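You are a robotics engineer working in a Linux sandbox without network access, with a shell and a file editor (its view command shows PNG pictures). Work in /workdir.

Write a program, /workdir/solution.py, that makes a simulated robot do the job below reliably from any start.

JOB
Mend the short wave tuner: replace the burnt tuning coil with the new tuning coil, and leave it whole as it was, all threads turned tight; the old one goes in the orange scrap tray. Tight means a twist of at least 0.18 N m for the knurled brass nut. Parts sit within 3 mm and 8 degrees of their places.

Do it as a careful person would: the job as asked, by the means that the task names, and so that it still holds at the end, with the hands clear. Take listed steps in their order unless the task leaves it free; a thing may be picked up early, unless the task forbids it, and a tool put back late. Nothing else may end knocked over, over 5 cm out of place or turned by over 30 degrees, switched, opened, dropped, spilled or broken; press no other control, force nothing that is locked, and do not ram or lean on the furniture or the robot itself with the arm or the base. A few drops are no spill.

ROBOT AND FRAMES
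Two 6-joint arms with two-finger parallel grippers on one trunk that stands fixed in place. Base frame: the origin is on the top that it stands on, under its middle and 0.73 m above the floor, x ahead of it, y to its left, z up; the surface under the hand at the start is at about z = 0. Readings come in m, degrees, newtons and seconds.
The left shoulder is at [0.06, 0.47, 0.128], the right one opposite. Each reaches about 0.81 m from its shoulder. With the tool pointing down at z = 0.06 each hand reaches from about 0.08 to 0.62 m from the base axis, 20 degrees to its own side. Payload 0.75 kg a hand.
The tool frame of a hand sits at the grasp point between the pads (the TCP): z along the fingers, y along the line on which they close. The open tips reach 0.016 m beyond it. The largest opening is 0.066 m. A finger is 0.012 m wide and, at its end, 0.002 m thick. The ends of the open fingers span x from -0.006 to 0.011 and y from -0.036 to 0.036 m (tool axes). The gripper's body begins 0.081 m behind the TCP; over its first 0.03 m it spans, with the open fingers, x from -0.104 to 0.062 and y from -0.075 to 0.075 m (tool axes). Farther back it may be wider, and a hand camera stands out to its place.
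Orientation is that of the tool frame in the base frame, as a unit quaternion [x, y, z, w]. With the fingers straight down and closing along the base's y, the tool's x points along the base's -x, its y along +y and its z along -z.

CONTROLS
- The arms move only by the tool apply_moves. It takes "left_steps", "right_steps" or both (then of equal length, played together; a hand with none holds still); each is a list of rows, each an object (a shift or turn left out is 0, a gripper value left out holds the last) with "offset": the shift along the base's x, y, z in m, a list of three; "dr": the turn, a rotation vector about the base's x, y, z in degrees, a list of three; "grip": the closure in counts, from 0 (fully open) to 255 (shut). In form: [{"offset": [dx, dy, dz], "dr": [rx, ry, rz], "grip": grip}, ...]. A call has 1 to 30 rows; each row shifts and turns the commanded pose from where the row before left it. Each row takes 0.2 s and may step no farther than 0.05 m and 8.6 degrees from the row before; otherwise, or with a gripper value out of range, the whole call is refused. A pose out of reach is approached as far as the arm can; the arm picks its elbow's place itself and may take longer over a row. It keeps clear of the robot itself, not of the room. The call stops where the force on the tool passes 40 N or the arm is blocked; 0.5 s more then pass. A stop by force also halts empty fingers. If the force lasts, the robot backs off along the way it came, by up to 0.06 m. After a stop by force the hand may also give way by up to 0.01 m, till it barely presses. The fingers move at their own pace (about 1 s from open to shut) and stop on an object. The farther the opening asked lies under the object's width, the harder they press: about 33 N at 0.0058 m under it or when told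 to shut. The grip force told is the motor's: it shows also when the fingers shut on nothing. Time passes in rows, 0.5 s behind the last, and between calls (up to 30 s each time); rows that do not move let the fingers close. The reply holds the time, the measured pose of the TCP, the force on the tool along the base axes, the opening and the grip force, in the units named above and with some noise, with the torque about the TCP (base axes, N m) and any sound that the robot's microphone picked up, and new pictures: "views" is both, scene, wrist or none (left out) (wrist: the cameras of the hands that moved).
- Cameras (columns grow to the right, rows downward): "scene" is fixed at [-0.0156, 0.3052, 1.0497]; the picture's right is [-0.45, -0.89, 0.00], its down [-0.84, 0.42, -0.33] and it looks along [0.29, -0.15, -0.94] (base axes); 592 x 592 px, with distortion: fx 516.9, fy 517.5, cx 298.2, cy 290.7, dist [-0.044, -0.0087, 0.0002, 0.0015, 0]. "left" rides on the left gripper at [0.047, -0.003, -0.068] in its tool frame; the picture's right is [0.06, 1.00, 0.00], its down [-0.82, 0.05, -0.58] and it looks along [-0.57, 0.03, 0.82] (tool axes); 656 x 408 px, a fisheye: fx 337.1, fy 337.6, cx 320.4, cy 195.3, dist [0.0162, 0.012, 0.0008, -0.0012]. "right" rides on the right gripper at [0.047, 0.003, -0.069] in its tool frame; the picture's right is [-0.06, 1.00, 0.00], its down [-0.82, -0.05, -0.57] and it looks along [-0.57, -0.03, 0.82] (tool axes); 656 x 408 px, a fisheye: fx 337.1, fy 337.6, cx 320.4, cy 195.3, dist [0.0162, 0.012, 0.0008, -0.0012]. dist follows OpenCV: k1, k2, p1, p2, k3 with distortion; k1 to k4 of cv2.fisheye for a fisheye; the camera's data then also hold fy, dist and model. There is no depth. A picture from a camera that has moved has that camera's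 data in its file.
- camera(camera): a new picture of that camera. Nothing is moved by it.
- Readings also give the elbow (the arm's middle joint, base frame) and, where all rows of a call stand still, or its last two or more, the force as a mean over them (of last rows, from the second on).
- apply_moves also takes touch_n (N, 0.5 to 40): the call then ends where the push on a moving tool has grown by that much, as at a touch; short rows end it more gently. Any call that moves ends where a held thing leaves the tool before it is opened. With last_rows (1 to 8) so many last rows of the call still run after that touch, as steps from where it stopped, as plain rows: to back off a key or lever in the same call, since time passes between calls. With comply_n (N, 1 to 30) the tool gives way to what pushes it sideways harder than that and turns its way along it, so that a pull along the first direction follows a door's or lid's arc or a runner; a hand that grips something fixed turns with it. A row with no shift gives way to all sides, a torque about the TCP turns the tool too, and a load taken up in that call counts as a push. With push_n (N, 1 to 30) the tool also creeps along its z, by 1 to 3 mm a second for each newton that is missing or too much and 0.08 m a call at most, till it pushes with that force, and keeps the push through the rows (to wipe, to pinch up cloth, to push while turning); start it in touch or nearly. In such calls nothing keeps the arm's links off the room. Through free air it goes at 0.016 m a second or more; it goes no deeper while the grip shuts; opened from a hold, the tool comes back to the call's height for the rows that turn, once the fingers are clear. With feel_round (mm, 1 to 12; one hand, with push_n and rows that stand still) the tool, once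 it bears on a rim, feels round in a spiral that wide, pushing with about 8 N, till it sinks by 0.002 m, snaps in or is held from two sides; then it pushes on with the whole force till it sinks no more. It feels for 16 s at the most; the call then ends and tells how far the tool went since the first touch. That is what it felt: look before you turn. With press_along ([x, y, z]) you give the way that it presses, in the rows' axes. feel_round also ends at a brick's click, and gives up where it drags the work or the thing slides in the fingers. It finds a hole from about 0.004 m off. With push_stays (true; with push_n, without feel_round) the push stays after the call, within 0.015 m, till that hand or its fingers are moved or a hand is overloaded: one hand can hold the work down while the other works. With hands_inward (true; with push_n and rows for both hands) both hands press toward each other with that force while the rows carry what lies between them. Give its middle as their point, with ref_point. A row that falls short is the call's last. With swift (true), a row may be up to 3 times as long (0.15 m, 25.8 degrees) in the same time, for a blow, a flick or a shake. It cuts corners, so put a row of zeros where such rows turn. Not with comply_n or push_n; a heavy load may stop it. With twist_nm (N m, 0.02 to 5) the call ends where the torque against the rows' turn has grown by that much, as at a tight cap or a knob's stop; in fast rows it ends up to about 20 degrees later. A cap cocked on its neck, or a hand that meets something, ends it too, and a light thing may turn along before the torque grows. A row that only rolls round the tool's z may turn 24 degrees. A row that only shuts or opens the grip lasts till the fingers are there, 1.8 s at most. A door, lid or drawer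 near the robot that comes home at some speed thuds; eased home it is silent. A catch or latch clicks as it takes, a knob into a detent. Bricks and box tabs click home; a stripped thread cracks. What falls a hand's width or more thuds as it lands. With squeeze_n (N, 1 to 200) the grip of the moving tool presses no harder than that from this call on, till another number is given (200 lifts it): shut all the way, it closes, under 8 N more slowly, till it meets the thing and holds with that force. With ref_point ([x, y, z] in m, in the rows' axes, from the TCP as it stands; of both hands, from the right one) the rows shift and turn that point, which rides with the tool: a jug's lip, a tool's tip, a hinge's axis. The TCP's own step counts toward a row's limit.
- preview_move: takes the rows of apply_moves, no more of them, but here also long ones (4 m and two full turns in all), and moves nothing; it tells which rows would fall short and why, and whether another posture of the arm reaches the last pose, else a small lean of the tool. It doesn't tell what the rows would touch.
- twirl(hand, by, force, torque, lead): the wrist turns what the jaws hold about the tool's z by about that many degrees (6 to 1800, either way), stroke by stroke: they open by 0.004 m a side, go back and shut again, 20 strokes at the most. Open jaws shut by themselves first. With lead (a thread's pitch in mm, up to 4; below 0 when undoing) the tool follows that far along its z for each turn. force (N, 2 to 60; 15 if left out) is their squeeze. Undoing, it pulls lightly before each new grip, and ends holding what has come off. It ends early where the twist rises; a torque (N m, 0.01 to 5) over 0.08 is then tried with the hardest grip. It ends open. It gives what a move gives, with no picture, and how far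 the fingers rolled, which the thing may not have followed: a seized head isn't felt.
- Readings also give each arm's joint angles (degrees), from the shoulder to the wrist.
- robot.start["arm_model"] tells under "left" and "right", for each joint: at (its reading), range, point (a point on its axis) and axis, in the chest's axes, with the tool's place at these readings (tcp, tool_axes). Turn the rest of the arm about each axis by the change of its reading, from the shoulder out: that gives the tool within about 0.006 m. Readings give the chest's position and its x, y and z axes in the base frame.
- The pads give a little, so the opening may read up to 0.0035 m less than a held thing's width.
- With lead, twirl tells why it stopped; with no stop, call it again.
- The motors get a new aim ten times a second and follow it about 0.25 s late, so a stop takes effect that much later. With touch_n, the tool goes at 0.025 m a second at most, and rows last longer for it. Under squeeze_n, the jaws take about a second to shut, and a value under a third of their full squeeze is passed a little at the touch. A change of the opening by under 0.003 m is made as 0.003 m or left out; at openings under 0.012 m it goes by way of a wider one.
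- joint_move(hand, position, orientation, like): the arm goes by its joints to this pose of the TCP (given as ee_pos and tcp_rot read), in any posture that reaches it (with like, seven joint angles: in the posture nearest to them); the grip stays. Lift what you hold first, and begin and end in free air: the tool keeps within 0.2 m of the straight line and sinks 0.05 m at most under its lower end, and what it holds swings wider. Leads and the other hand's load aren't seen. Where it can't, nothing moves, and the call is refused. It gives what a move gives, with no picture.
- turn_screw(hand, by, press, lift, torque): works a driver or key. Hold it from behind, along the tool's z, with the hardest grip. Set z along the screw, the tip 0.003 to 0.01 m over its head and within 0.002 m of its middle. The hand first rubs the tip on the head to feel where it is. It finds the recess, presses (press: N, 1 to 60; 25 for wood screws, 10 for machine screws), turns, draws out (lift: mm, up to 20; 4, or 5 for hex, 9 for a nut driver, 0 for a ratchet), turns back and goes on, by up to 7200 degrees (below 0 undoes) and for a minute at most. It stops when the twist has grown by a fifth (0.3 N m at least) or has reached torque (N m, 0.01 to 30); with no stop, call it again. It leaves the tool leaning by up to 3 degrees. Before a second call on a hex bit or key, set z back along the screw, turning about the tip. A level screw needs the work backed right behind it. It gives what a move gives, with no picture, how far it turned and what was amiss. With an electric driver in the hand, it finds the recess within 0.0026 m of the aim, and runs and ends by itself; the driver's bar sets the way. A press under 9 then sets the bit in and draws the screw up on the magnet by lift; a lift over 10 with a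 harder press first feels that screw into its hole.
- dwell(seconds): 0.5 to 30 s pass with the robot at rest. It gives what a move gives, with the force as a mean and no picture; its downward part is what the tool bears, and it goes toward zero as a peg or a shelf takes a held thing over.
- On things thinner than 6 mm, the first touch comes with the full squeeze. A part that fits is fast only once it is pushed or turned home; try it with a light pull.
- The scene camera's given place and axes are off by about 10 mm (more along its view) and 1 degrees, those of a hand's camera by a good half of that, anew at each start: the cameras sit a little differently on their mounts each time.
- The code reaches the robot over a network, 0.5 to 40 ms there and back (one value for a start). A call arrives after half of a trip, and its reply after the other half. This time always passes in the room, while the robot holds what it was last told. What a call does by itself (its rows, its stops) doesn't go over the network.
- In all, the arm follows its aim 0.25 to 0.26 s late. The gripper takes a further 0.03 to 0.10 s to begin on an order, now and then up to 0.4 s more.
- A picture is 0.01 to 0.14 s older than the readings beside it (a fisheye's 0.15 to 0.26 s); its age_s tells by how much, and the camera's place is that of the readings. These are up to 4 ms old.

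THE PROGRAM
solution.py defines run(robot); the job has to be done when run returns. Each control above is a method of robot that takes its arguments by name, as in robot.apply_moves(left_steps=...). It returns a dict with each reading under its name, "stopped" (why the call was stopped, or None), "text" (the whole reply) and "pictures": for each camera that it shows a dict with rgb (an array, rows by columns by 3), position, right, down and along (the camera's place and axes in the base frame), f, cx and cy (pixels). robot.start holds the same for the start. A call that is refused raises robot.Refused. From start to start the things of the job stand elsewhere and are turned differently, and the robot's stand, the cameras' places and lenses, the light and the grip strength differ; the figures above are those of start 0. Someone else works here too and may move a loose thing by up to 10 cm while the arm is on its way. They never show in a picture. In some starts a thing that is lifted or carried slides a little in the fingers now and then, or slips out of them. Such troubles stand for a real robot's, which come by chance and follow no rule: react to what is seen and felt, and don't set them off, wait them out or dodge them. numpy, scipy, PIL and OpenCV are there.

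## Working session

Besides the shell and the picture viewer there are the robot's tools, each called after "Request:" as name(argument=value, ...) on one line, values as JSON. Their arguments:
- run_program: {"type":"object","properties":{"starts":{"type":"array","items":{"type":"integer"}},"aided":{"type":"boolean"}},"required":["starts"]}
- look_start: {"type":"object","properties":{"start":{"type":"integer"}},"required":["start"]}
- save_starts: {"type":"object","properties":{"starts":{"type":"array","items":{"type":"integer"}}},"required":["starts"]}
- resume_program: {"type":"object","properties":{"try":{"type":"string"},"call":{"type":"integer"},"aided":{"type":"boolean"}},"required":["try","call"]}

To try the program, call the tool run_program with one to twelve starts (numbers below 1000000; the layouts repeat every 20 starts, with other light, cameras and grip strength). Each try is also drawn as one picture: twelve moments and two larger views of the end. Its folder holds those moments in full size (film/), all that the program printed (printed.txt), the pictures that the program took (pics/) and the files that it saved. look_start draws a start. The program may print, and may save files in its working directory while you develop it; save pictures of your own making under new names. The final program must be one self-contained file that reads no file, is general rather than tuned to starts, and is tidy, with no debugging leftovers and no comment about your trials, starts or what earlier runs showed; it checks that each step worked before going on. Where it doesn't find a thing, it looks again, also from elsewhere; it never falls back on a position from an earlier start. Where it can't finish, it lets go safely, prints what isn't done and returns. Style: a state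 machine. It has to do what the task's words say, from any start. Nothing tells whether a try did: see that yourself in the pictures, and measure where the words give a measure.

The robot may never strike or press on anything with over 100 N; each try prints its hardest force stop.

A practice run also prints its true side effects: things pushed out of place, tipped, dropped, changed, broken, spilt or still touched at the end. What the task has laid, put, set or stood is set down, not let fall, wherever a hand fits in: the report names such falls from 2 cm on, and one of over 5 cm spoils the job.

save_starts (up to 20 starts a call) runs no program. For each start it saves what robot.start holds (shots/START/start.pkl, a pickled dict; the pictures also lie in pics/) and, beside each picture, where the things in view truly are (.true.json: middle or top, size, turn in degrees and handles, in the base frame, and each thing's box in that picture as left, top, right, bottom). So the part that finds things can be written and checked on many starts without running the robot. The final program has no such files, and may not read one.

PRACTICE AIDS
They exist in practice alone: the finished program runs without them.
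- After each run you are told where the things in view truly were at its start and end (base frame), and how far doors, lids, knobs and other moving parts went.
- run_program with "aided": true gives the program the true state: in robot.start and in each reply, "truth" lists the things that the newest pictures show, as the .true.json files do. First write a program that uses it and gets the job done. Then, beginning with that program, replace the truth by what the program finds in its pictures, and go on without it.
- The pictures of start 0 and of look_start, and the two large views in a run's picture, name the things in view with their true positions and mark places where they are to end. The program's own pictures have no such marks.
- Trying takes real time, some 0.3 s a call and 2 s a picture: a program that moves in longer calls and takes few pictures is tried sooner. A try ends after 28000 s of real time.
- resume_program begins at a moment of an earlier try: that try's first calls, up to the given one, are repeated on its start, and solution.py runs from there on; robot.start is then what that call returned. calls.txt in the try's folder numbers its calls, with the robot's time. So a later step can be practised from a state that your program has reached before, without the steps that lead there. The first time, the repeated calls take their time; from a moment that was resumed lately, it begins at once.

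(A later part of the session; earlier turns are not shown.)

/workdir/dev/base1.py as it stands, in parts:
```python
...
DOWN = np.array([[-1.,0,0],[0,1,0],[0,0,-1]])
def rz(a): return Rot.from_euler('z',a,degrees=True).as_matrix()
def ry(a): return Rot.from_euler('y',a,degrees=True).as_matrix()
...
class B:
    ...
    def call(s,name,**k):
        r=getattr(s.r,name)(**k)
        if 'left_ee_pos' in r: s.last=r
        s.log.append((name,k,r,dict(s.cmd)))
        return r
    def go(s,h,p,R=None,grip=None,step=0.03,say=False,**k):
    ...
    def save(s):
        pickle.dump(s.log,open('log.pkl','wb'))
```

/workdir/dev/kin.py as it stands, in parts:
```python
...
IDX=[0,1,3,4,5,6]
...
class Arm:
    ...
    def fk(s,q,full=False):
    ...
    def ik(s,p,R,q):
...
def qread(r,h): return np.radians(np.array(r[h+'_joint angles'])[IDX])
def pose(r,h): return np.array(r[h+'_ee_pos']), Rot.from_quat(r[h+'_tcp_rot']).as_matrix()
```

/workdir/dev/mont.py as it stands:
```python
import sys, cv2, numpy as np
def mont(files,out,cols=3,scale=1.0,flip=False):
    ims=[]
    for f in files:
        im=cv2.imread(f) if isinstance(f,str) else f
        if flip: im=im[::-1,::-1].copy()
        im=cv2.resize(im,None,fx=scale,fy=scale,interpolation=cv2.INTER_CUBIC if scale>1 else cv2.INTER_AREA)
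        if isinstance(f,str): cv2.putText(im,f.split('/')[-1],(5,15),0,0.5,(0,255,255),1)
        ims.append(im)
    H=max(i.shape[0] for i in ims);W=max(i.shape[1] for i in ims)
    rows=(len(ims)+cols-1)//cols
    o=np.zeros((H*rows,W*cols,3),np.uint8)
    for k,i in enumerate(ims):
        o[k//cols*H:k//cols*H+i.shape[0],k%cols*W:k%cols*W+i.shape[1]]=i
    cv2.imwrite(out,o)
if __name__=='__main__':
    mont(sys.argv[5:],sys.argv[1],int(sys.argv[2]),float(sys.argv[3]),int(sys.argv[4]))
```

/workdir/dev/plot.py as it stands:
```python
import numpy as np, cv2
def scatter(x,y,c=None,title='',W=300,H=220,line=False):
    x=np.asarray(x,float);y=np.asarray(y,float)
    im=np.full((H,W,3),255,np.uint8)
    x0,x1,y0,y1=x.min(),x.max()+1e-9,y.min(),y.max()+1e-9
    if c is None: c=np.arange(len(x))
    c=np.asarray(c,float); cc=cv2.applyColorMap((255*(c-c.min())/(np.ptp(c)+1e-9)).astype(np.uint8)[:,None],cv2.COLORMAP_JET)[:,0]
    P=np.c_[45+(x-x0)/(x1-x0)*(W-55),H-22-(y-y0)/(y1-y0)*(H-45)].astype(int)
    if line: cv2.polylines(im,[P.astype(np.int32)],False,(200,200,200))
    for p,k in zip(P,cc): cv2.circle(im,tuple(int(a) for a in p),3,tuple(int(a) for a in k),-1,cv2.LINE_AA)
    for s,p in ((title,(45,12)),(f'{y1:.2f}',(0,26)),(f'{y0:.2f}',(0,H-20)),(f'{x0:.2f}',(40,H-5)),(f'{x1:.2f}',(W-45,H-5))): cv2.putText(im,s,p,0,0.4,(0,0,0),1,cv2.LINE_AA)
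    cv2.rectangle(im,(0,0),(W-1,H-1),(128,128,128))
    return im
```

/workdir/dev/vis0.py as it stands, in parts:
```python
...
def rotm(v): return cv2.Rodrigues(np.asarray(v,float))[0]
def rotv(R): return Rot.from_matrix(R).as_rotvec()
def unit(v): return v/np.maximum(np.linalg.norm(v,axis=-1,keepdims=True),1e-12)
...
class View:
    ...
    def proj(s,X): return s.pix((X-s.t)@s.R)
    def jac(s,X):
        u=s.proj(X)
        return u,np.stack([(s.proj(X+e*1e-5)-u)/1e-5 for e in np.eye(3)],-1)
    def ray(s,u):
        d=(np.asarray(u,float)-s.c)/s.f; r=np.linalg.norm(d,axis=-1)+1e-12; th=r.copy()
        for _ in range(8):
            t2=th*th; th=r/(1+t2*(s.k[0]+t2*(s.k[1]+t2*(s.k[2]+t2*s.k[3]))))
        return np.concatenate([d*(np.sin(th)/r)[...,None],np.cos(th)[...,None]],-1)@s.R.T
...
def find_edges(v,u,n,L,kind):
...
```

View /tmp/a.png

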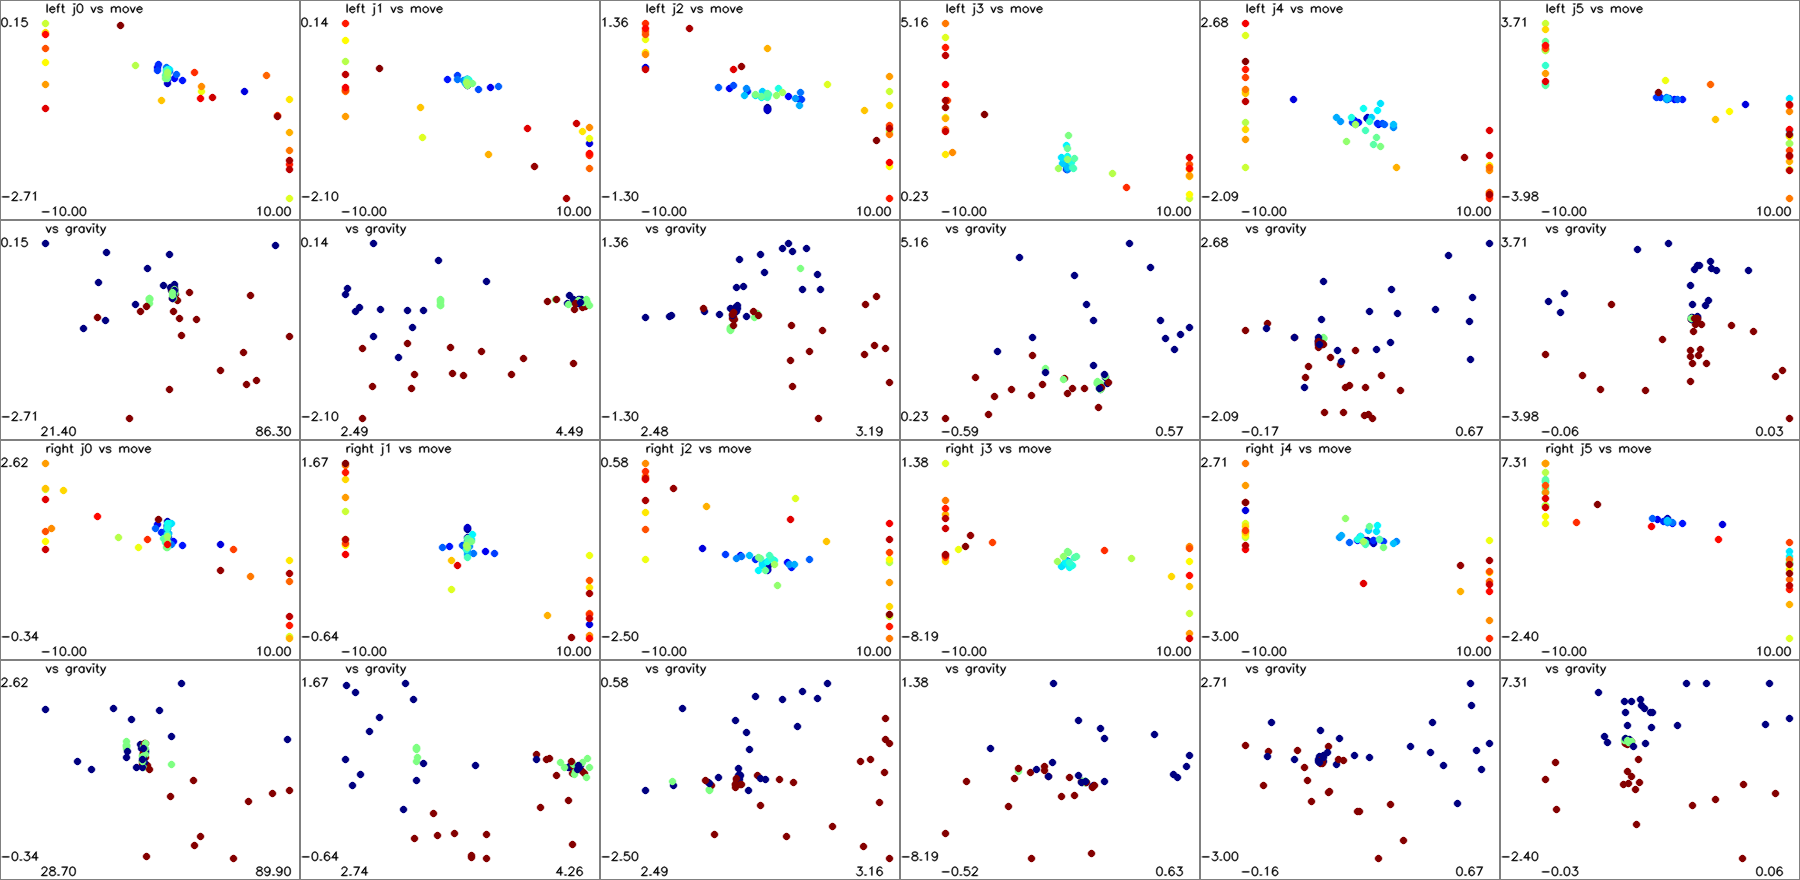

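```bash
cd /workdir && cat dev/base1.py > solution.py; cat >> solution.py <<'E'
def run(robot):
    b=B(robot)
    T={t['name']:t for t in robot.start['truth']}
    rod=np.array(T['screening can']['centre'])
    h='left' if rod[1]>0 else 'right'; o='right' if h=='left' else 'left'
    sg=1 if h=='left' else -1
    def pic():
        b.call('dwell',seconds=1.0); b.call('camera',camera=h)
    b.go(o,[0.25,-sg*0.3,0.27],DOWN)
    p=np.array([rod[0]-0.01,rod[1]+0.01*sg,0.19])
    b.go(h,p,DOWN); pic()
    for yaw in (-30,-60,-90,-60,-30,0,30,60,90,120,60,0):
        b.go(h,p,rz(yaw*-sg)@DOWN); pic()
    rng=np.random.default_rng(0)
    for k in range(35):
        az=-sg*rng.uniform(10,100); tilt=rng.uniform(0,50)
        R=rz(az)@ry(-tilt)@DOWN@rz(rng.uniform(-30,30))
        q=np.array([rod[0],rod[1]+0.03,0.08])-(R@np.array([-0.57,0,0.82]))*rng.uniform(0.08,0.16)
        q[2]=max(q[2],0.19)
        b.go(h,q,R); pic()
    b.save()
E
```

```text
(no output)
```

Request:
run_program(starts=[0,15], aided=true)

```text
start 0: the program ran to its end; ended at 153 s after 145 calls; force stops 0; side effects: none; picture: runs/004_start0/film.png
truly, at the start (base frame, m): screening can middle [0.345, 0.06, 0.092], turned -90.0 degrees; new tuning coil middle [0.284, 0.272, 0.026], turned -174.0 degrees; knurled brass nut middle [0.345, 0.06, 0.134], turned -90.0 degrees; orange scrap tray top [0.345, -0.18, 0.014], turned -90.0 degrees; tuner case middle [0.345, 0.1, 0.076], turned -90.0 degrees; orange scrap tray middle [0.345, -0.18, 0.025], turned -90.0 degrees; tuner repair board middle [0.365, 0.1, 0.01], turned -90.0 degrees; tuner leaflet middle [0.645, 0.328, 0.133], turned -90.0 degrees; blue antistatic t-shirt middle [0.635, -0.018, 0.049], its own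 corners (two of the hem, then the upper outer ends) [[0.543, -0.026, 0.01], [0.645, 0.002, 0.007], [0.554, -0.146, 0.017], [0.567, 0.042, 0.006]], the middle of its top edge [0.743, -0.049, 0.01], 12% lying open; washing basket middle [0.643, -0.04, 0.06], turned -90.0 degrees; yellow measuring lead middle [0.462, -0.372, 0.002]
truly, at the end (base frame, m): screening can middle [0.345, 0.06, 0.092], turned -90.0 degrees; new tuning coil middle [0.284, 0.272, 0.026], turned -174.0 degrees; knurled brass nut middle [0.345, 0.06, 0.134], turned -90.0 degrees; orange scrap tray top [0.345, -0.18, 0.014], turned -90.0 degrees; tuner case middle [0.345, 0.1, 0.076], turned -90.0 degrees; tuner repair board middle [0.365, 0.1, 0.01], turned -90.0 degrees; orange scrap tray middle [0.345, -0.18, 0.025], turned -90.0 degrees; tuner leaflet middle [0.645, 0.328, 0.133], turned -90.0 degrees; yellow measuring lead middle [0.462, -0.372, 0.002]; blue measuring lead middle [0.461, -0.425, 0.002]; blue antistatic t-shirt middle [0.635, -0.018, 0.049], its own corners (two of the hem, then the upper outer ends) [[0.543, -0.026, 0.01], [0.645, 0.002, 0.007], [0.554, -0.146, 0.017], [0.567, 0.042, 0.006]], the middle of its top edge [0.743, -0.049, 0.01], 12% lying open; washing basket middle [0.643, -0.04, 0.06], turned -90.0 degrees; yellow test plug middle [0.592, -0.358, 0.007], turned -90.0 degrees; black measuring lead middle [0.461, 0.572, 0.002]; yellow test plug middle [0.592, -0.386, 0.007], turned -90.0 degrees; blue test plug middle [0.592, -0.411, 0.007], turned -90.0 degrees

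start 15: the program ran to its end; ended at 152 s after 145 calls; force stops 0; side effects: none; picture: runs/004_start15/film.png
truly, at the start (base frame, m): screening can middle [0.345, -0.09, 0.092], turned -90.0 degrees; new tuning coil middle [0.329, 0.136, 0.026], turned -114.0 degrees; knurled brass nut middle [0.345, -0.09, 0.134], turned -90.0 degrees; orange scrap tray top [0.345, -0.33, 0.014], turned -90.0 degrees; tuner case middle [0.345, -0.05, 0.076], turned -90.0 degrees; tuner repair board middle [0.365, -0.05, 0.01], turned -90.0 degrees; orange scrap tray middle [0.345, -0.33, 0.025], turned -90.0 degrees; tuner leaflet middle [0.645, 0.178, 0.133], turned -90.0 degrees; blue antistatic t-shirt middle [0.635, -0.168, 0.049], its own corners (two of the hem, then the upper outer ends) [[0.543, -0.176, 0.01], [0.645, -0.148, 0.007], [0.554, -0.296, 0.017], [0.567, -0.108, 0.006]], the middle of its top edge [0.743, -0.199, 0.01], 12% lying open; washing basket middle [0.643, -0.19, 0.06], turned -90.0 degrees
truly, at the end (base frame, m): screening can middle [0.345, -0.09, 0.092], turned -90.0 degrees; new tuning coil middle [0.329, 0.136, 0.026], turned -114.0 degrees; knurled brass nut middle [0.345, -0.09, 0.134], turned -90.0 degrees; orange scrap tray top [0.345, -0.33, 0.014], turned -90.0 degrees; tuner case middle [0.345, -0.05, 0.076], turned -90.0 degrees; tuner repair board middle [0.365, -0.05, 0.01], turned -90.0 degrees; orange scrap tray middle [0.345, -0.33, 0.025], turned -90.0 degrees; blue antistatic t-shirt middle [0.635, -0.168, 0.049], its own corners (two of the hem, then the upper outer ends) [[0.543, -0.176, 0.01], [0.645, -0.148, 0.007], [0.554, -0.296, 0.017], [0.567, -0.108, 0.006]], the middle of its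 top edge [0.743, -0.199, 0.01], 12% lying open; washing basket middle [0.643, -0.19, 0.06], turned -90.0 degrees; black measuring lead middle [0.461, 0.422, 0.002]; red measuring lead middle [0.461, 0.475, 0.002]; yellow measuring lead middle [0.462, -0.522, 0.002]
```

```bash
cd /workdir && python3 dev/fit_tuner.py runs/004_start15 right -0.05 > /dev/null;  python3 dev/fit_tuner.py runs/004_start0 left 0.1 > /dev/null; sed -i 's/003_/004_/g' /tmp/je.py; python3 /tmp/je.py
```

```text
left mount [-0.09  1.8   2.98] [ 0.34  0.07 -0.03] mean dq [-0.71 -0.45  0.6   1.63 -0.49  0.44]
res [0.12 0.2  0.1  0.11 0.08 0.05]
right mount [ 0.74 -2.06 -4.4 ] [-0.32  0.11  0.11] mean dq [ 1.29  0.89 -0.84 -3.76 -0.07  3.92]
res [0.31 0.32 0.25 0.21 0.19 0.09]
```

View /tmp/a.png

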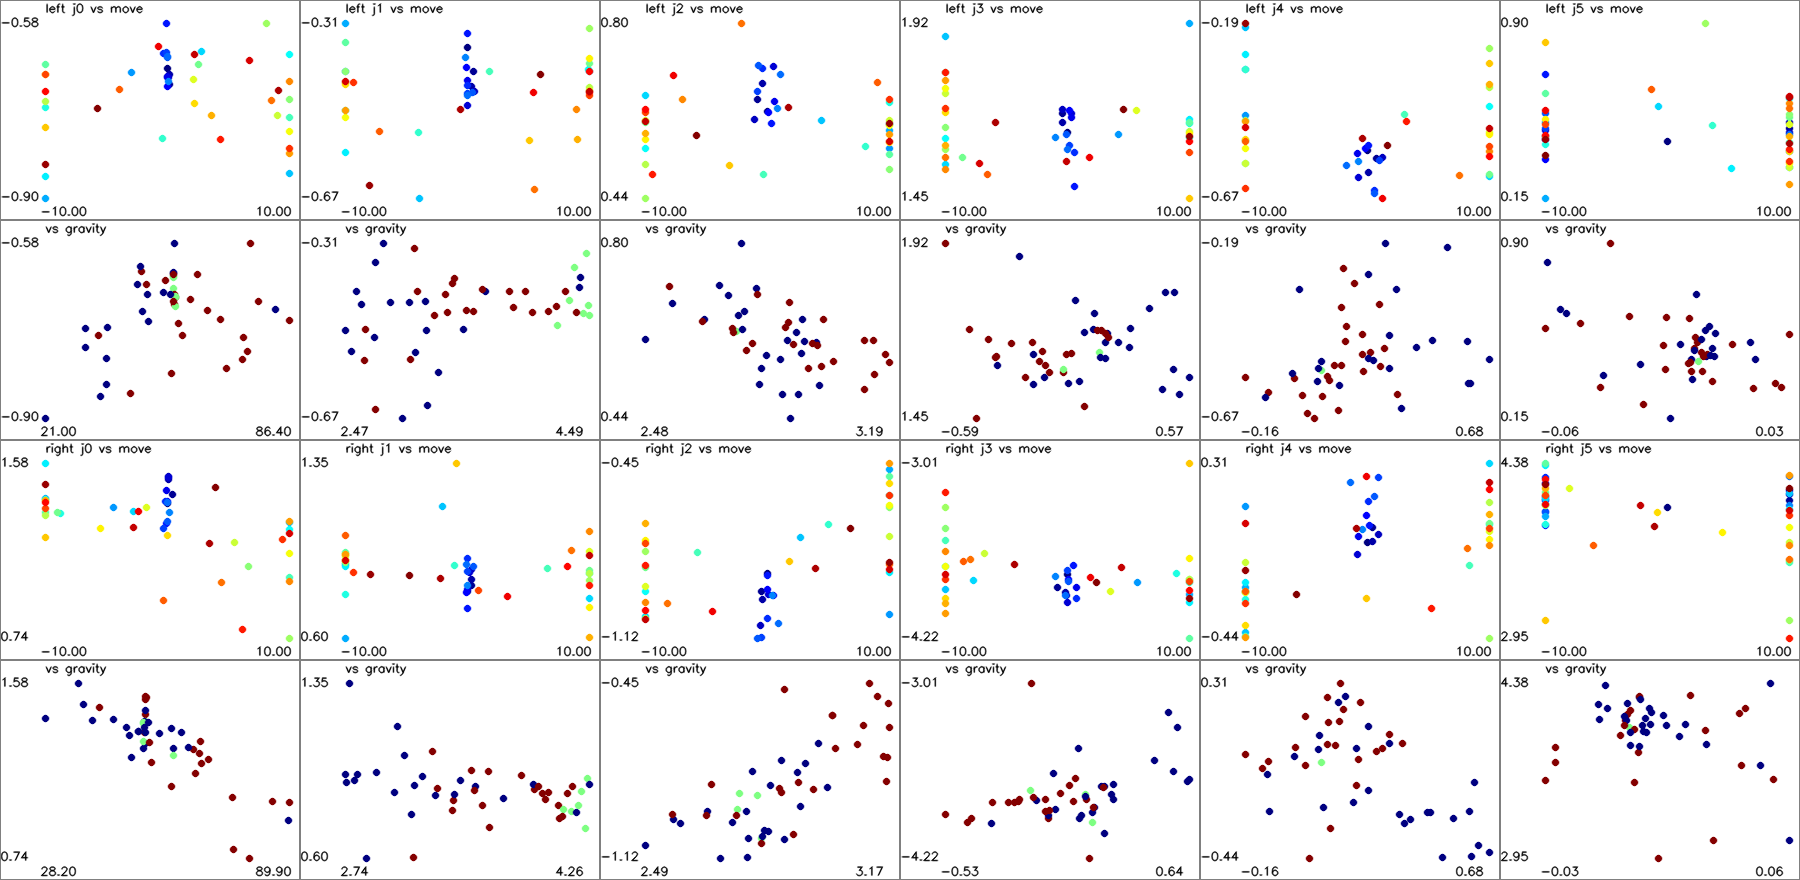

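```bash
cd /workdir && cat > /tmp/km.py <<'E'
import sys; sys.path.insert(0,'dev')
from fit_tuner import *
for run,h in (('runs/004_start0','left'),('runs/004_start15','right')):
    D=pickle.load(open(run+'/fits.pkl','rb')); L=pickle.load(open(run+'/log.pkl','rb')); A=Arm(L[0][2],h)
    rows=[];es=[];T=[]
    for v,last,n in D:
        q=qread(last,h); p,R,J,P,Ax=A.fk(q,True)
        Jc=np.vstack([np.cross(Ax,v.t0-P).T,Ax.T]); M=np.zeros((6,6)); M[:3,:3]=R; M[3:,3:]=R
        com=p+R@np.array([-0.02,0,-0.11]); gv=np.array([0,0,-9.81])
        ms=[(0.8,(P[1]+P[2])/2,1),(0.9,(P[2]+P[4])/2,2),(0.9,com,5)]
        g=np.array([sum(m*np.cross(c-P[i],gv)@Ax[i] for m,c,k in ms if k>=i) for i in range(6)])
        W=np.vstack([np.hstack([np.eye(3),-np.cross(np.eye(3),v.t0-np.array([0.345,0,0.1])).T*-1*-1]),np.hstack([np.zeros((3,3)),np.eye(3)])])
        W[:3,3:]=np.cross(np.eye(3),v.t0-np.array([0.345,0,0.1])).T
        links=np.array([np.r_[unit(P[2]-P[1]),0,0,0],np.r_[unit(P[4]-P[2]),0,0,0]]).T
        rows.append(dict(mount=M,off=Jc,grav=Jc*g,shift=W[:,:3],turn=W[:,3:],gain=Jc*(q-A.q0),links=links,sin=Jc*np.sin(q),cos=Jc*np.cos(q)))
        es.append(np.r_[v.t-v.t0,rotv(v.R@v.R0.T)]); T.append((p,v.t0))
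    sig=dict(mount=np.r_[[0.004]*3,[0.008]*3],off=np.ones(6)*0.05,grav=np.ones(6)*0.01,shift=np.ones(3)*0.02,turn=np.ones(3)*0.02,gain=np.ones(6)*0.02,links=np.ones(2)*0.003,sin=np.ones(6)*0.02,cos=np.ones(6)*0.02)
    for use in (['mount','off'],['mount','off','shift'],['mount','off','shift','grav'],['mount','off','shift','turn'],['mount','off','shift','gain'],['mount','off','shift','links'],['mount','off','shift','grav','turn','gain','links']):
        Am=np.array([np.hstack([r[k] for k in use]) for r in rows]); e=np.array(es)
        # residuals at the tuner
        Ws=[]
        for (p,t0) in T:
            S=np.eye(6); S[:3,3:]=np.cross(np.eye(3),p-t0).T
            Ws.append(np.diag(1/np.r_[[0.0003]*3,[0.002]*3])@S)
        Ws=np.array(Ws); AA=(Ws@Am).reshape(-1,Am.shape[2]); bb=(Ws@e[...,None]).ravel()
        s=np.concatenate([sig[k] for k in use])
        w=np.ones(len(bb))
        for it in range(5):
            x=np.linalg.solve(AA.T@(AA*w[:,None])+np.diag(1/s**2),AA.T@(w*bb)); r=bb-AA@x; w=1/(1+(r/3)**2)
        r=r.reshape(-1,6)*np.r_[[0.3]*3,[0.115]*3]
        print(h,use,'rms mm,deg',r.std(0))
        i=0; o=''
        for k in use:
            n=len(sig[k]); xx=x[i:i+n]; i+=n
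            o+=f' {k} '+str(np.r_[xx[:3]*1e3,np.degrees(xx[3:])] if k=='mount' else xx*1e3 if k in('shift','links') else np.degrees(xx))
        print('    ',o)
E
python3 /tmp/km.py
```

```text
left ['mount', 'off'] rms mm,deg [0.26 0.48 0.48 0.07 0.06 0.08]
      mount [-0.06  1.85  3.    0.32  0.07 -0.04] off [-0.69 -0.41  0.56  1.64 -0.49  0.46]
left ['mount', 'off', 'shift'] rms mm,deg [0.28 0.46 0.37 0.05 0.06 0.08]
      mount [-0.22  1.49  2.98  0.26  0.1  -0.04] off [-0.5  -0.3   0.39  1.65 -0.46  0.62] shift [ 0.79  1.64 -0.17]
left ['mount', 'off', 'shift', 'grav'] rms mm,deg [0.24 0.46 0.34 0.05 0.06 0.08]
      mount [-0.15  1.54  2.84  0.27  0.13 -0.04] off [-0.52 -0.48  0.62  1.65 -0.47  0.6 ] shift [ 0.86  1.21 -0.61] grav [ 0.    0.02 -0.04 -0.08  0.1  -0.33]
left ['mount', 'off', 'shift', 'turn'] rms mm,deg [0.29 0.46 0.36 0.05 0.05 0.08]
      mount [-0.24  1.49  3.01  0.27  0.11 -0.04] off [-0.48 -0.25  0.4   1.67 -0.47  0.63] shift [1.07 1.81 0.34] turn [-0.03 -0.06  0.02]
left ['mount', 'off', 'shift', 'gain'] rms mm,deg [0.24 0.45 0.34 0.05 0.05 0.07]
      mount [-0.24  1.54  3.67  0.27  0.13 -0.04] off [-0.53 -0.32  0.19  1.64 -0.3   0.59] shift [ 0.44  1.75 -0.26] gain [ 0.09  0.26  0.23  0.04  0.05 -0.01]
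left ['mount', 'off', 'shift', 'links'] rms mm,deg [0.25 0.45 0.34 0.05 0.06 0.08]
      mount [-0.16  1.53  3.27  0.27  0.11 -0.04] off [-0.52 -0.31  0.35  1.65 -0.43  0.6 ] shift [ 0.67  1.51 -0.94] links [ 0.78 -0.29]
left ['mount', 'off', 'shift', 'grav', 'turn', 'gain', 'links'] rms mm,deg [0.24 0.45 0.32 0.05 0.05 0.07]
      mount [-0.26  1.52  3.33  0.28  0.11 -0.04] off [-0.52 -0.72  0.55  1.67 -0.26  0.59] shift [2.05 0.2  1.96] grav [ 0.    0.11 -0.08  0.16  0.11 -0.38] turn [-0.18 -0.17  0.02] gain [ 0.24 -0.28  0.31 -0.01  0.1  -0.  ] links [-0.65 -1.51]
right ['mount', 'off'] rms mm,deg [0.94 0.65 1.17 0.09 0.13 0.11]
      mount [ 0.97 -2.2  -4.11 -0.28  0.18  0.06] off [ 1.31  0.81 -0.85 -3.77  0.    4.03]
right ['mount', 'off', 'shift'] rms mm,deg [0.48 0.54 0.42 0.08 0.13 0.1 ]
      mount [ 1.38 -2.53 -3.85 -0.35  0.15  0.1 ] off [ 1.12 -0.01  0.16 -3.77 -0.15  3.83] shift [1.37 4.92 0.02]
right ['mount', 'off', 'shift', 'grav'] rms mm,deg [0.5  0.54 0.41 0.09 0.1  0.1 ]
      mount [ 1.32 -2.55 -3.28 -0.37  0.06  0.11] off [ 1.11 -0.07  0.49 -3.79 -0.23  3.8 ] shift [1.31 5.15 0.84] grav [ 0.    0.01 -0.06  0.28  0.28  0.03]
right ['mount', 'off', 'shift', 'turn'] rms mm,deg [0.46 0.55 0.38 0.08 0.1  0.1 ]
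      mount [ 1.41 -2.52 -3.96 -0.42  0.11  0.14] off [ 1.01 -0.28  0.07 -3.69 -0.1   3.78] shift [ 0.66  4.82 -3.43] turn [-0.38  0.08  0.1 ]
right ['mount', 'off', 'shift', 'gain'] rms mm,deg [0.46 0.52 0.41 0.08 0.11 0.1 ]
      mount [ 1.37 -2.58 -1.86 -0.36  0.12  0.1 ] off [ 1.12  0.1  -0.3  -3.79  0.12  3.82] shift [0.67 3.97 1.43] gain [ 0.1   0.43  0.5  -0.21  0.15 -0.03]
right ['mount', 'off', 'shift', 'links'] rms mm,deg [0.46 0.52 0.44 0.08 0.13 0.1 ]
      mount [ 1.32 -2.57 -2.29 -0.34  0.15  0.1 ] off [ 1.12 -0.07  0.23 -3.77 -0.15  3.83] shift [0.28 3.39 0.03] links [1.63 1.39]
right ['mount', 'off', 'shift', 'grav', 'turn', 'gain', 'links'] rms mm,deg [0.42 0.53 0.33 0.07 0.1  0.1 ]
      mount [ 1.35 -2.6  -1.17 -0.41  0.14  0.14] off [ 1.06  0.36 -1.26 -3.68 -0.03  3.8 ] shift [-2.55 -0.15 -2.86] grav [ 0.   -0.14  0.22 -0.23 -0.12 -0.03] turn [-0.66  0.25  0.1 ] gain [-0.2   1.43  0.47  0.06  0.05 -0.04] links [-0.26  3.98]
```

```bash
cd /workdir
python3 - <<'E'
import cv2,sys,pickle,numpy as np
sys.path.insert(0,'dev')
from mont import mont
L=pickle.load(open('runs/003_start0/log.pkl','rb'))
ims=[]
for n,k,r,c in L[1:32]:
    if n=='dwell': print(r['left_gripper_width'],r['right_gripper_width'])
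    if n=='camera': ims.append(r['pictures'][k['camera']]['rgb'][::-1,::-1,::-1])
g=lambda a:(255*(a/255.)**0.55).astype(np.uint8)
mont([g(ims[1]),g(ims[9])],'/tmp/a.png',2,1.45)
E
```

```text
0.05 0.0659
0.0349 0.0659
0.0191 0.0659
0.0061 0.0659
0.0655 0.0659
0.0655 0.05
0.0655 0.0349
0.0655 0.0191
0.0655 0.0061
0.0655 0.0655
```

View /tmp/a.png

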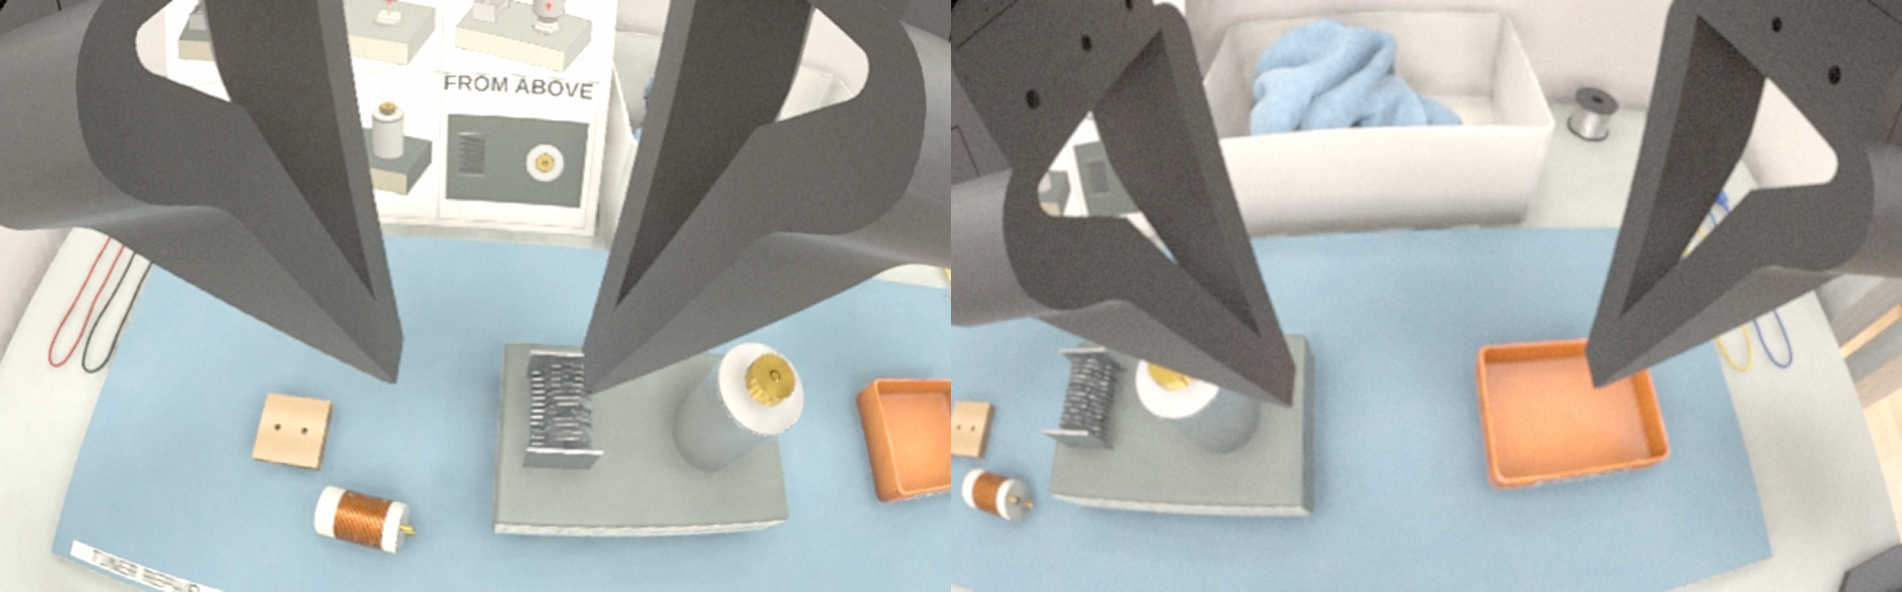

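```bash
cd /workdir && cat > dev/fit_finger.py <<'E'
import sys; sys.path.insert(0,'dev')
from vis0 import *
from kin import Arm,qread,pose
import pickle
np.set_printoptions(precision=2,suppress=True,linewidth=200)
groups=[]
def toolview(pic,r,h):
    v=View(pic); p,R=pose(r,h); v.t=R.T@(v.t-p); v.R=R.T@v.R; return v
for i in range(20):
    s=pickle.load(open(f'shots/{i}/start.pkl','rb'))
    for h in ('left','right'): groups.append([(toolview(s['pictures'][h],s,h),s[h+'_gripper_width'],h,i)])
for st in (0,15):
    L=pickle.load(open(f'runs/003_start{st}/log.pkl','rb')); g={'left':[],'right':[]}
    for n,k,r,c in L[1:31]:
        if n=='dwell': last=r
        if n=='camera': h=k['camera']; g[h].append((toolview(r['pictures'][h],last,h),last[h+'_gripper_width'],h,st))
    groups+=list(g.values())
for h in ('left','right'):
    print(h,'nominal mount',np.array([g[0][0].t for g in groups if g[0][2]==h]).mean(0)*1e3,np.array([g[0][0].t for g in groups if g[0][2]==h]).std(0)*1e3)
v,w,h,_=groups[40][1]
def back(u,y):
    u=np.array([655-u[0]/1.45,407-u[1]/1.45]); d=v.ray(u); return v.t+d*(y-v.t[1])/d[1]
print([back(u,w/2)*1e3 for u in ((403,340),(396,383),(352,60),(160,248))],[back(u,-w/2)*1e3 for u in ((585,350),(590,393),(655,80),(850,280))])
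# params: B(3) C(3) A(x,y) D(x,y)
F=np.array([-0.006,0.0,0.016, 0.006,0.0,0.016, -0.014,0.0, 0.022,0.008])
def pts(F): return np.array([[F[6],F[7],-0.03],F[0:3],F[3:6],[F[8],F[9],-0.02]])
def model(F,w):
    out=[]
    for sg in (1,-1):
        P=pts(F).copy(); P[:,1]=sg*(P[:,1]+w/2)
        c=P.mean(0)
        for a,b,n,lo,hi in ((0,1,30,0.05,0.96),(1,2,10,0.12,0.88),(2,3,30,0.04,0.9)):
            t=np.linspace(lo,hi,n)[:,None]; X=P[a]+t*(P[b]-P[a])
            out.append((X,np.tile(unit(P[b]-P[a]),(n,1)),X-c))
    return [np.concatenate([o[i] for o in out]) for i in range(3)]
def meas(v,w,L):
    X,T,O=model(F,w); u,J=v.jac(X); t=unit(np.einsum('nij,nj->ni',J,T)); n=np.stack([-t[:,1],t[:,0]],1)
    n*=np.sign((n*(u-v.proj(X-O))).sum(1))[:,None]
    d,ok=find_edges(v,u,n,L,'dark'); ok&=(u[:,1]<v.h-5)
    return X,np.einsum('ni,nij->nj',n,J),d,ok,u
mounts=[np.zeros(6) for g in groups]; base=[[(x[0].t.copy(),x[0].R.copy()) for x in g] for g in groups]
for L in (30,25,20,15,10,6,4,3,3,3):
    N=len(groups); H=np.zeros((10+6*N,)*2); b=np.zeros(10+6*N); rs=[]
    for gi,g in enumerate(groups):
        for (v,w,h,_),(t0,R0) in zip(g,base[gi]):
            v.t=t0+mounts[gi][:3]; v.R=rotm(mounts[gi][3:])@R0
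            X,gr,d,ok,u=meas(v,w,L)
            B=np.array([((model(F+e*1e-6,w)[0]-X)*gr).sum(1)/1e-6 for e in np.eye(10)]).T
            A=np.hstack([B,-gr,-np.cross(X-v.t,gr)])[ok]; d=d[ok]; sg=max(0.5,L/6); ww=1/(1+(d/(L/2))**2)**2/sg**2
            ix=np.r_[0:10,10+6*gi:16+6*gi]; H[np.ix_(ix,ix)]+=A.T@(A*ww[:,None]); b[ix]+=A.T@(ww*d); rs.append(d)
        ix=np.arange(10+6*gi,16+6*gi); P=1/np.r_[[0.003]*3,[0.005]*3]**2; H[ix,ix]+=P; b[ix]-=P*mounts[gi]
    H[np.arange(10),np.arange(10)]+=1/0.005**2
    x=np.linalg.solve(H,b); F=F+x[:10]; mounts=[m+x[10+6*i:16+6*i] for i,m in enumerate(mounts)]
    rs=np.concatenate(rs); print(L,len(rs),np.median(np.abs(rs)).round(2),F*1e3)
M=np.array(mounts)*np.r_[[1e3]*3,[57.3]*3]
print('mean',M.mean(0),'std',M.std(0)); print(M[[0,1,30,31,40,41,42,43]])
E
python3 dev/fit_finger.py
```

```text
left nominal mount [ 47.04  -2.8  -68.75] [0.16 0.17 0.13]
right nominal mount [ 47.13   2.83 -67.91] [0.85 0.77 0.26]
[array([-3.95, 17.45, 17.61]), array([ 5.95, 17.45, 17.8 ]), array([ -9.27,  17.45, -41.31]), array([ 31.27,  17.45, -50.53])] [array([  4.76, -17.45,   3.3 ]), array([ 13.97, -17.45,   1.05]), array([  1.95, -17.45, -45.67]), array([ 35.78, -17.45, -55.66])]
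30 7505 8.41 [ -2.85   0.16  13.87   7.62  -0.37  17.7  -18.79   4.07  17.57  29.79]
25 8012 2.64 [ -1.33  -0.15  16.01   8.65  -0.18  17.29 -19.81   5.28  14.23  20.49]
20 8127 0.71 [ -1.27  -0.2   16.11   8.57   0.2   17.36 -19.22   5.06  15.68  18.05]
15 8095 0.25 [ -1.24  -0.18  16.21   8.68   0.21  17.31 -18.93   4.97  15.67  18.21]
10 8077 0.2 [ -1.24  -0.16  16.3    8.75   0.19  17.21 -18.64   4.83  15.65  18.29]
6 8009 0.15 [ -1.28  -0.14  16.43   8.78   0.16  17.2  -18.54   4.77  15.65  18.32]
4 7963 0.12 [ -1.3   -0.14  16.47   8.8    0.15  17.17 -18.52   4.75  15.64  18.33]
3 7947 0.11 [ -1.3   -0.14  16.48   8.8    0.14  17.17 -18.53   4.75  15.64  18.32]
3 7943 0.1 [ -1.28  -0.14  16.45   8.82   0.14  17.13 -18.5    4.75  15.65  18.3 ]
3 7945 0.1 [ -1.28  -0.14  16.43   8.83   0.14  17.11 -18.48   4.74  15.65  18.29]
mean [-0.    0.19  0.   -0.16  0.    0.02] std [3.49 3.91 6.08 0.34 0.33 0.33]
[[-0.49  1.45  4.2   0.15  0.21  0.06]
 [ 4.28  0.96 -9.16  0.03  0.01  0.27]
 [ 1.09  5.69  1.29 -0.13  0.49 -0.22]
 [-0.11 -2.04 -3.52 -0.26  0.27 -0.12]
 [-0.3   1.61  4.21  0.21  0.07  0.09]
 [ 4.35  1.13 -9.37  0.08 -0.1   0.37]
 [ 0.87  5.52  1.47 -0.18  0.42 -0.34]
 [ 0.19 -2.53 -3.46 -0.43  0.07 -0.36]]
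```

```bash
cd /workdir
python3 - <<'E'
import sys; sys.path.insert(0,'dev')
from kin import *
from vis0 import View
np.set_printoptions(precision=2,suppress=True,linewidth=200)
for run,h in (('runs/004_start0','left'),('runs/004_start15','right')):
    L=pickle.load(open(run+'/log.pkl','rb')); A=Arm(L[0][2],h); E=[];B=[];M=[]
    for n,k,r,c in L[1:]:
        if n=='dwell':
            p,R=A.fk(qread(r,h)); p1,R1=pose(r,h); E.append(np.r_[(p1-p)*1e3,np.degrees(Rot.from_matrix(R1@R.T).as_rotvec())])
        if n=='camera': v=View(r['pictures'][h]); B.append(v.board*255); M.append(np.r_[R1.T@(v.t-p1)*1e3,np.degrees(Rot.from_matrix(R1.T@v.R).as_rotvec())])
    print(np.mean(E,0),np.std(E,0)); print(np.min(B,0),np.max(B,0)); print(np.mean(M,0),np.std(M,0))
for i in range(20):
    s=pickle.load(open(f'shots/{i}/start.pkl','rb')); p1,R1=pose(s,'right'); v=View(s['pictures']['right']); print(i,R1.T@(v.t-p1)*1e3,v.f,v.c,(v.board*255).round(),(View(s['pictures']['left']).board*255).round())
E
```

```text
[ 0.02  0.07 -0.13  0.01  0.   -0.01] [0.19 0.19 0.29 0.06 0.05 0.05]
[114.16 146.24 157.52] [145.8  184.84 199.48]
[ 47.01  -2.84 -68.79 -28.02 -26.45  83.68] [0.15 0.22 0.14 0.07 0.05 0.04]
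[ 0.14 -0.12 -0.01  0.01 -0.02  0.  ] [0.2  0.23 0.23 0.05 0.07 0.07]
[107.08 145.68 173.48] [138.04 186.24 221.  ]
[ 48.02   3.04 -68.28 -26.85 -28.55  90.17] [0.46 0.77 0.43 0.06 0.07 0.04]
0 [ 46.15   3.4  -68.22] [337.1 337.6] [320.4 195.3] [123. 152. 167.] [120. 154. 166.]
1 [ 46.29   2.   -67.9 ] [337.1 337.6] [320.4 195.3] [130. 173. 205.] [125. 163. 194.]
2 [ 47.57   3.19 -68.1 ] [337.1 337.6] [320.4 195.3] [102. 129. 146.] [107. 134. 150.]
3 [ 46.39   2.49 -68.21] [337.1 337.6] [320.4 195.3] [116. 150. 174.] [117. 145. 162.]
4 [ 46.3   1.9 -68. ] [337.1 337.6] [320.4 195.3] [137. 173. 203.] [136. 175. 208.]
5 [ 47.18   4.01 -67.9 ] [337.1 337.6] [320.4 195.3] [ 94. 126. 146.] [119. 162. 189.]
6 [ 48.08   3.27 -66.99] [337.1 337.6] [320.4 195.3] [125. 160. 180.] [ 93. 126. 145.]
7 [ 47.86   3.55 -67.91] [337.1 337.6] [320.4 195.3] [112. 140. 161.] [122. 153. 176.]
8 [ 48.2    3.02 -68.2 ] [337.1 337.6] [320.4 195.3] [128. 164. 183.] [101. 130. 146.]
9 [ 46.66   3.45 -67.91] [337.1 337.6] [320.4 195.3] [140. 180. 214.] [147. 184. 215.]
10 [ 46.44   1.72 -67.79] [337.1 337.6] [320.4 195.3] [101. 135. 154.] [ 91. 117. 130.]
11 [ 46.44   2.23 -68.2 ] [337.1 337.6] [320.4 195.3] [120. 160. 194.] [127. 167. 199.]
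12 [ 47.76   1.92 -67.87] [337.1 337.6] [320.4 195.3] [109. 133. 143.] [ 94. 119. 132.]
13 [ 46.33   3.88 -68.13] [337.1 337.6] [320.4 195.3] [120. 152. 177.] [122. 166. 200.]
14 [ 48.16   3.32 -67.9 ] [337.1 337.6] [320.4 195.3] [106. 145. 173.] [107. 147. 173.]
15 [ 48.4    2.31 -67.85] [337.1 337.6] [320.4 195.3] [121. 164. 195.] [112. 148. 177.]
16 [ 47.98   3.59 -67.72] [337.1 337.6] [320.4 195.3] [120. 153. 171.] [122. 154. 173.]
17 [ 45.91   2.1  -67.68] [337.1 337.6] [320.4 195.3] [ 94. 121. 138.] [ 90. 118. 138.]
18 [ 46.49   3.44 -67.92] [337.1 337.6] [320.4 195.3] [139. 180. 211.] [120. 160. 187.]
19 [ 47.52   1.47 -67.68] [337.1 337.6] [320.4 195.3] [118. 142. 156.] [ 98. 125. 140.]
```

```bash
cd /workdir && cat dev/base1.py > solution.py; cat >> solution.py <<'E'
import cv2
E
sed -n '3,32p' dev/kin.py >> solution.py; cat >> solution.py <<'E'
def qread(r,h): return np.radians(np.array(r[h+'_joint angles'])[IDX])
def run(robot):
    b=B(robot); out={}
    for h,sg in (('left',1),('right',-1)):
        b.go(h,[0.33,sg*0.08,0.2],DOWN) if h=='left' else (b.go('left',[0.3,0.35,0.25],DOWN),b.go(h,[0.33,sg*0.08,0.2],DOWN))
        A=Arm(robot.start,h); q0=A.ik(*b.cmd[h],qread(b.last,h))
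        rec=[]
        for k in [1,2,3,4,5,6,5,4,3,2,1,0,-1,-2,-3,-4,-5,-6,-5,-4,-3,-2,-1,0,1,2,3,4,-4,4,-4]:
            q=q0+np.radians(0.5)*k*np.array([1,1,1,1,-1,1])
            b.go(h,*A.fk(q)); a=A.ik(*b.pose(h),q)
            b.call('dwell',seconds=1.0); c=A.ik(*b.pose(h),q)
            rec.append(np.degrees(np.r_[q-q0,a-q,c-q]))
        out[h]=np.array(rec)
    pickle.dump(out,open('play.pkl','wb'))
    if robot.start['truth'][0]['centre'][1]>0.05:
        b.go('right',[0.3,-0.08,0.27],DOWN)
        b.go('right',[0.30,-0.03,0.27],rz(90)@ry(-55)@DOWN)
        b.go('left',[0.3,0.17,0.2],DOWN)
        for yaw in (0,-45,-90,-135,-180+10):
            b.go('left',[0.3,0.17,0.2],rz(yaw)@DOWN); b.call('dwell',seconds=1.0); b.call('camera',camera='right')
    b.save()
E
```

```text
(no output)
```

Request:
run_program(starts=[0,15], aided=true)

```text
start 0: the program crashed; ended at 2 s after 1 calls; force stops 0; side effects: none; picture: runs/005_start0/film.png
truly, at the start (base frame, m): screening can middle [0.345, 0.06, 0.092], turned -90.0 degrees; new tuning coil middle [0.284, 0.272, 0.026], turned -174.0 degrees; knurled brass nut middle [0.345, 0.06, 0.134], turned -90.0 degrees; orange scrap tray top [0.345, -0.18, 0.014], turned -90.0 degrees; tuner case middle [0.345, 0.1, 0.076], turned -90.0 degrees; orange scrap tray middle [0.345, -0.18, 0.025], turned -90.0 degrees; tuner repair board middle [0.365, 0.1, 0.01], turned -90.0 degrees; tuner leaflet middle [0.645, 0.328, 0.133], turned -90.0 degrees; blue antistatic t-shirt middle [0.635, -0.018, 0.049], its own corners (two of the hem, then the upper outer ends) [[0.543, -0.026, 0.01], [0.645, 0.002, 0.007], [0.554, -0.146, 0.017], [0.567, 0.042, 0.006]], the middle of its top edge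 [0.743, -0.049, 0.01], 12% lying open; washing basket middle [0.643, -0.04, 0.06], turned -90.0 degrees; yellow measuring lead middle [0.462, -0.372, 0.002]
truly, at the end (base frame, m): screening can middle [0.345, 0.06, 0.092], turned -90.0 degrees; new tuning coil middle [0.284, 0.272, 0.026], turned -174.0 degrees; knurled brass nut middle [0.345, 0.06, 0.134], turned -90.0 degrees; orange scrap tray top [0.345, -0.18, 0.014], turned -90.0 degrees; tuner case middle [0.345, 0.1, 0.076], turned -90.0 degrees; tuner repair board middle [0.365, 0.1, 0.01], turned -90.0 degrees; orange scrap tray middle [0.345, -0.18, 0.025], turned -90.0 degrees; blue antistatic t-shirt middle [0.635, -0.018, 0.049], its own corners (two of the hem, then the upper outer ends) [[0.543, -0.026, 0.01], [0.645, 0.002, 0.007], [0.554, -0.146, 0.017], [0.567, 0.042, 0.006]], the middle of its top edge [0.743, -0.049, 0.01], 12% lying open; washing basket middle [0.643, -0.04, 0.06], turned -90.0 degrees; tuner leaflet middle [0.645, 0.328, 0.133], turned -90.0 degrees; yellow measuring lead middle [0.462, -0.372, 0.002]
Traceback (most recent call last):
  File "solution.py", line 71, in run
    q=q0+np.radians(0.5)*k*np.array([1,1,1,1,-1,1])
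      ~~^~~~~~~~~~~~~~~~~~~~~~~~~~~~~~~~~~~~~~~~~~~
TypeError: unsupported operand type(s) for +: 'NoneType' and 'float'

start 15: the program crashed; ended at 1 s after 1 calls; force stops 0; side effects: none; picture: runs/005_start15/film.png
truly, at the start (base frame, m): screening can middle [0.345, -0.09, 0.092], turned -90.0 degrees; new tuning coil middle [0.329, 0.136, 0.026], turned -114.0 degrees; knurled brass nut middle [0.345, -0.09, 0.134], turned -90.0 degrees; orange scrap tray top [0.345, -0.33, 0.014], turned -90.0 degrees; tuner case middle [0.345, -0.05, 0.076], turned -90.0 degrees; tuner repair board middle [0.365, -0.05, 0.01], turned -90.0 degrees; orange scrap tray middle [0.345, -0.33, 0.025], turned -90.0 degrees; tuner leaflet middle [0.645, 0.178, 0.133], turned -90.0 degrees; blue antistatic t-shirt middle [0.635, -0.168, 0.049], its own corners (two of the hem, then the upper outer ends) [[0.543, -0.176, 0.01], [0.645, -0.148, 0.007], [0.554, -0.296, 0.017], [0.567, -0.108, 0.006]], the middle of its top edge [0.743, -0.199, 0.01], 12% lying open; washing basket middle [0.643, -0.19, 0.06], turned -90.0 degrees
truly, at the end (base frame, m): screening can middle [0.345, -0.09, 0.092], turned -90.0 degrees; new tuning coil middle [0.329, 0.136, 0.026], turned -114.0 degrees; knurled brass nut middle [0.345, -0.09, 0.134], turned -90.0 degrees; orange scrap tray top [0.345, -0.33, 0.014], turned -90.0 degrees; tuner case middle [0.345, -0.05, 0.076], turned -90.0 degrees; tuner repair board middle [0.365, -0.05, 0.01], turned -90.0 degrees; orange scrap tray middle [0.345, -0.33, 0.025], turned -90.0 degrees; tuner leaflet middle [0.645, 0.178, 0.133], turned -90.0 degrees; black measuring lead middle [0.461, 0.422, 0.002]; blue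 antistatic t-shirt middle [0.635, -0.168, 0.049], its own corners (two of the hem, then the upper outer ends) [[0.543, -0.176, 0.01], [0.645, -0.148, 0.007], [0.554, -0.296, 0.017], [0.567, -0.108, 0.006]], the middle of its top edge [0.743, -0.199, 0.01], 12% lying open; washing basket middle [0.643, -0.19, 0.06], turned -90.0 degrees
Traceback (most recent call last):
  File "solution.py", line 71, in run
    q=q0+np.radians(0.5)*k*np.array([1,1,1,1,-1,1])
      ~~^~~~~~~~~~~~~~~~~~~~~~~~~~~~~~~~~~~~~~~~~~~
TypeError: unsupported operand type(s) for +: 'NoneType' and 'float'
```

```bash
cd /workdir && python3 - <<'E'
import sys,pickle; sys.path.insert(0,'dev')
from plot import *; from mont import mont
import glob
ims=[]
for st in (0,15):
    o=pickle.load(open(f'runs/005_start{st}/play.pkl','rb'))
    for h in o:
        r=o[h]
        for j in range(6): ims.append(scatter(np.r_[r[:,j],r[:,j]],np.r_[r[:,6+j],r[:,12+j]],np.r_[np.zeros(len(r)),np.ones(len(r))],f'{st} {h} {j}',line=True))
mont(ims,'/tmp/a.png',6)
mont(sorted(glob.glob('runs/005_start0/pics/*right.png'))[1:],'/tmp/b.png',3,1,1)
E
```

```text
Traceback (most recent call last):
  File "<stdin>", line 6, in <module>
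FileNotFoundError: [Errno 2] No such file or directory: 'runs/005_start0/play.pkl'
```

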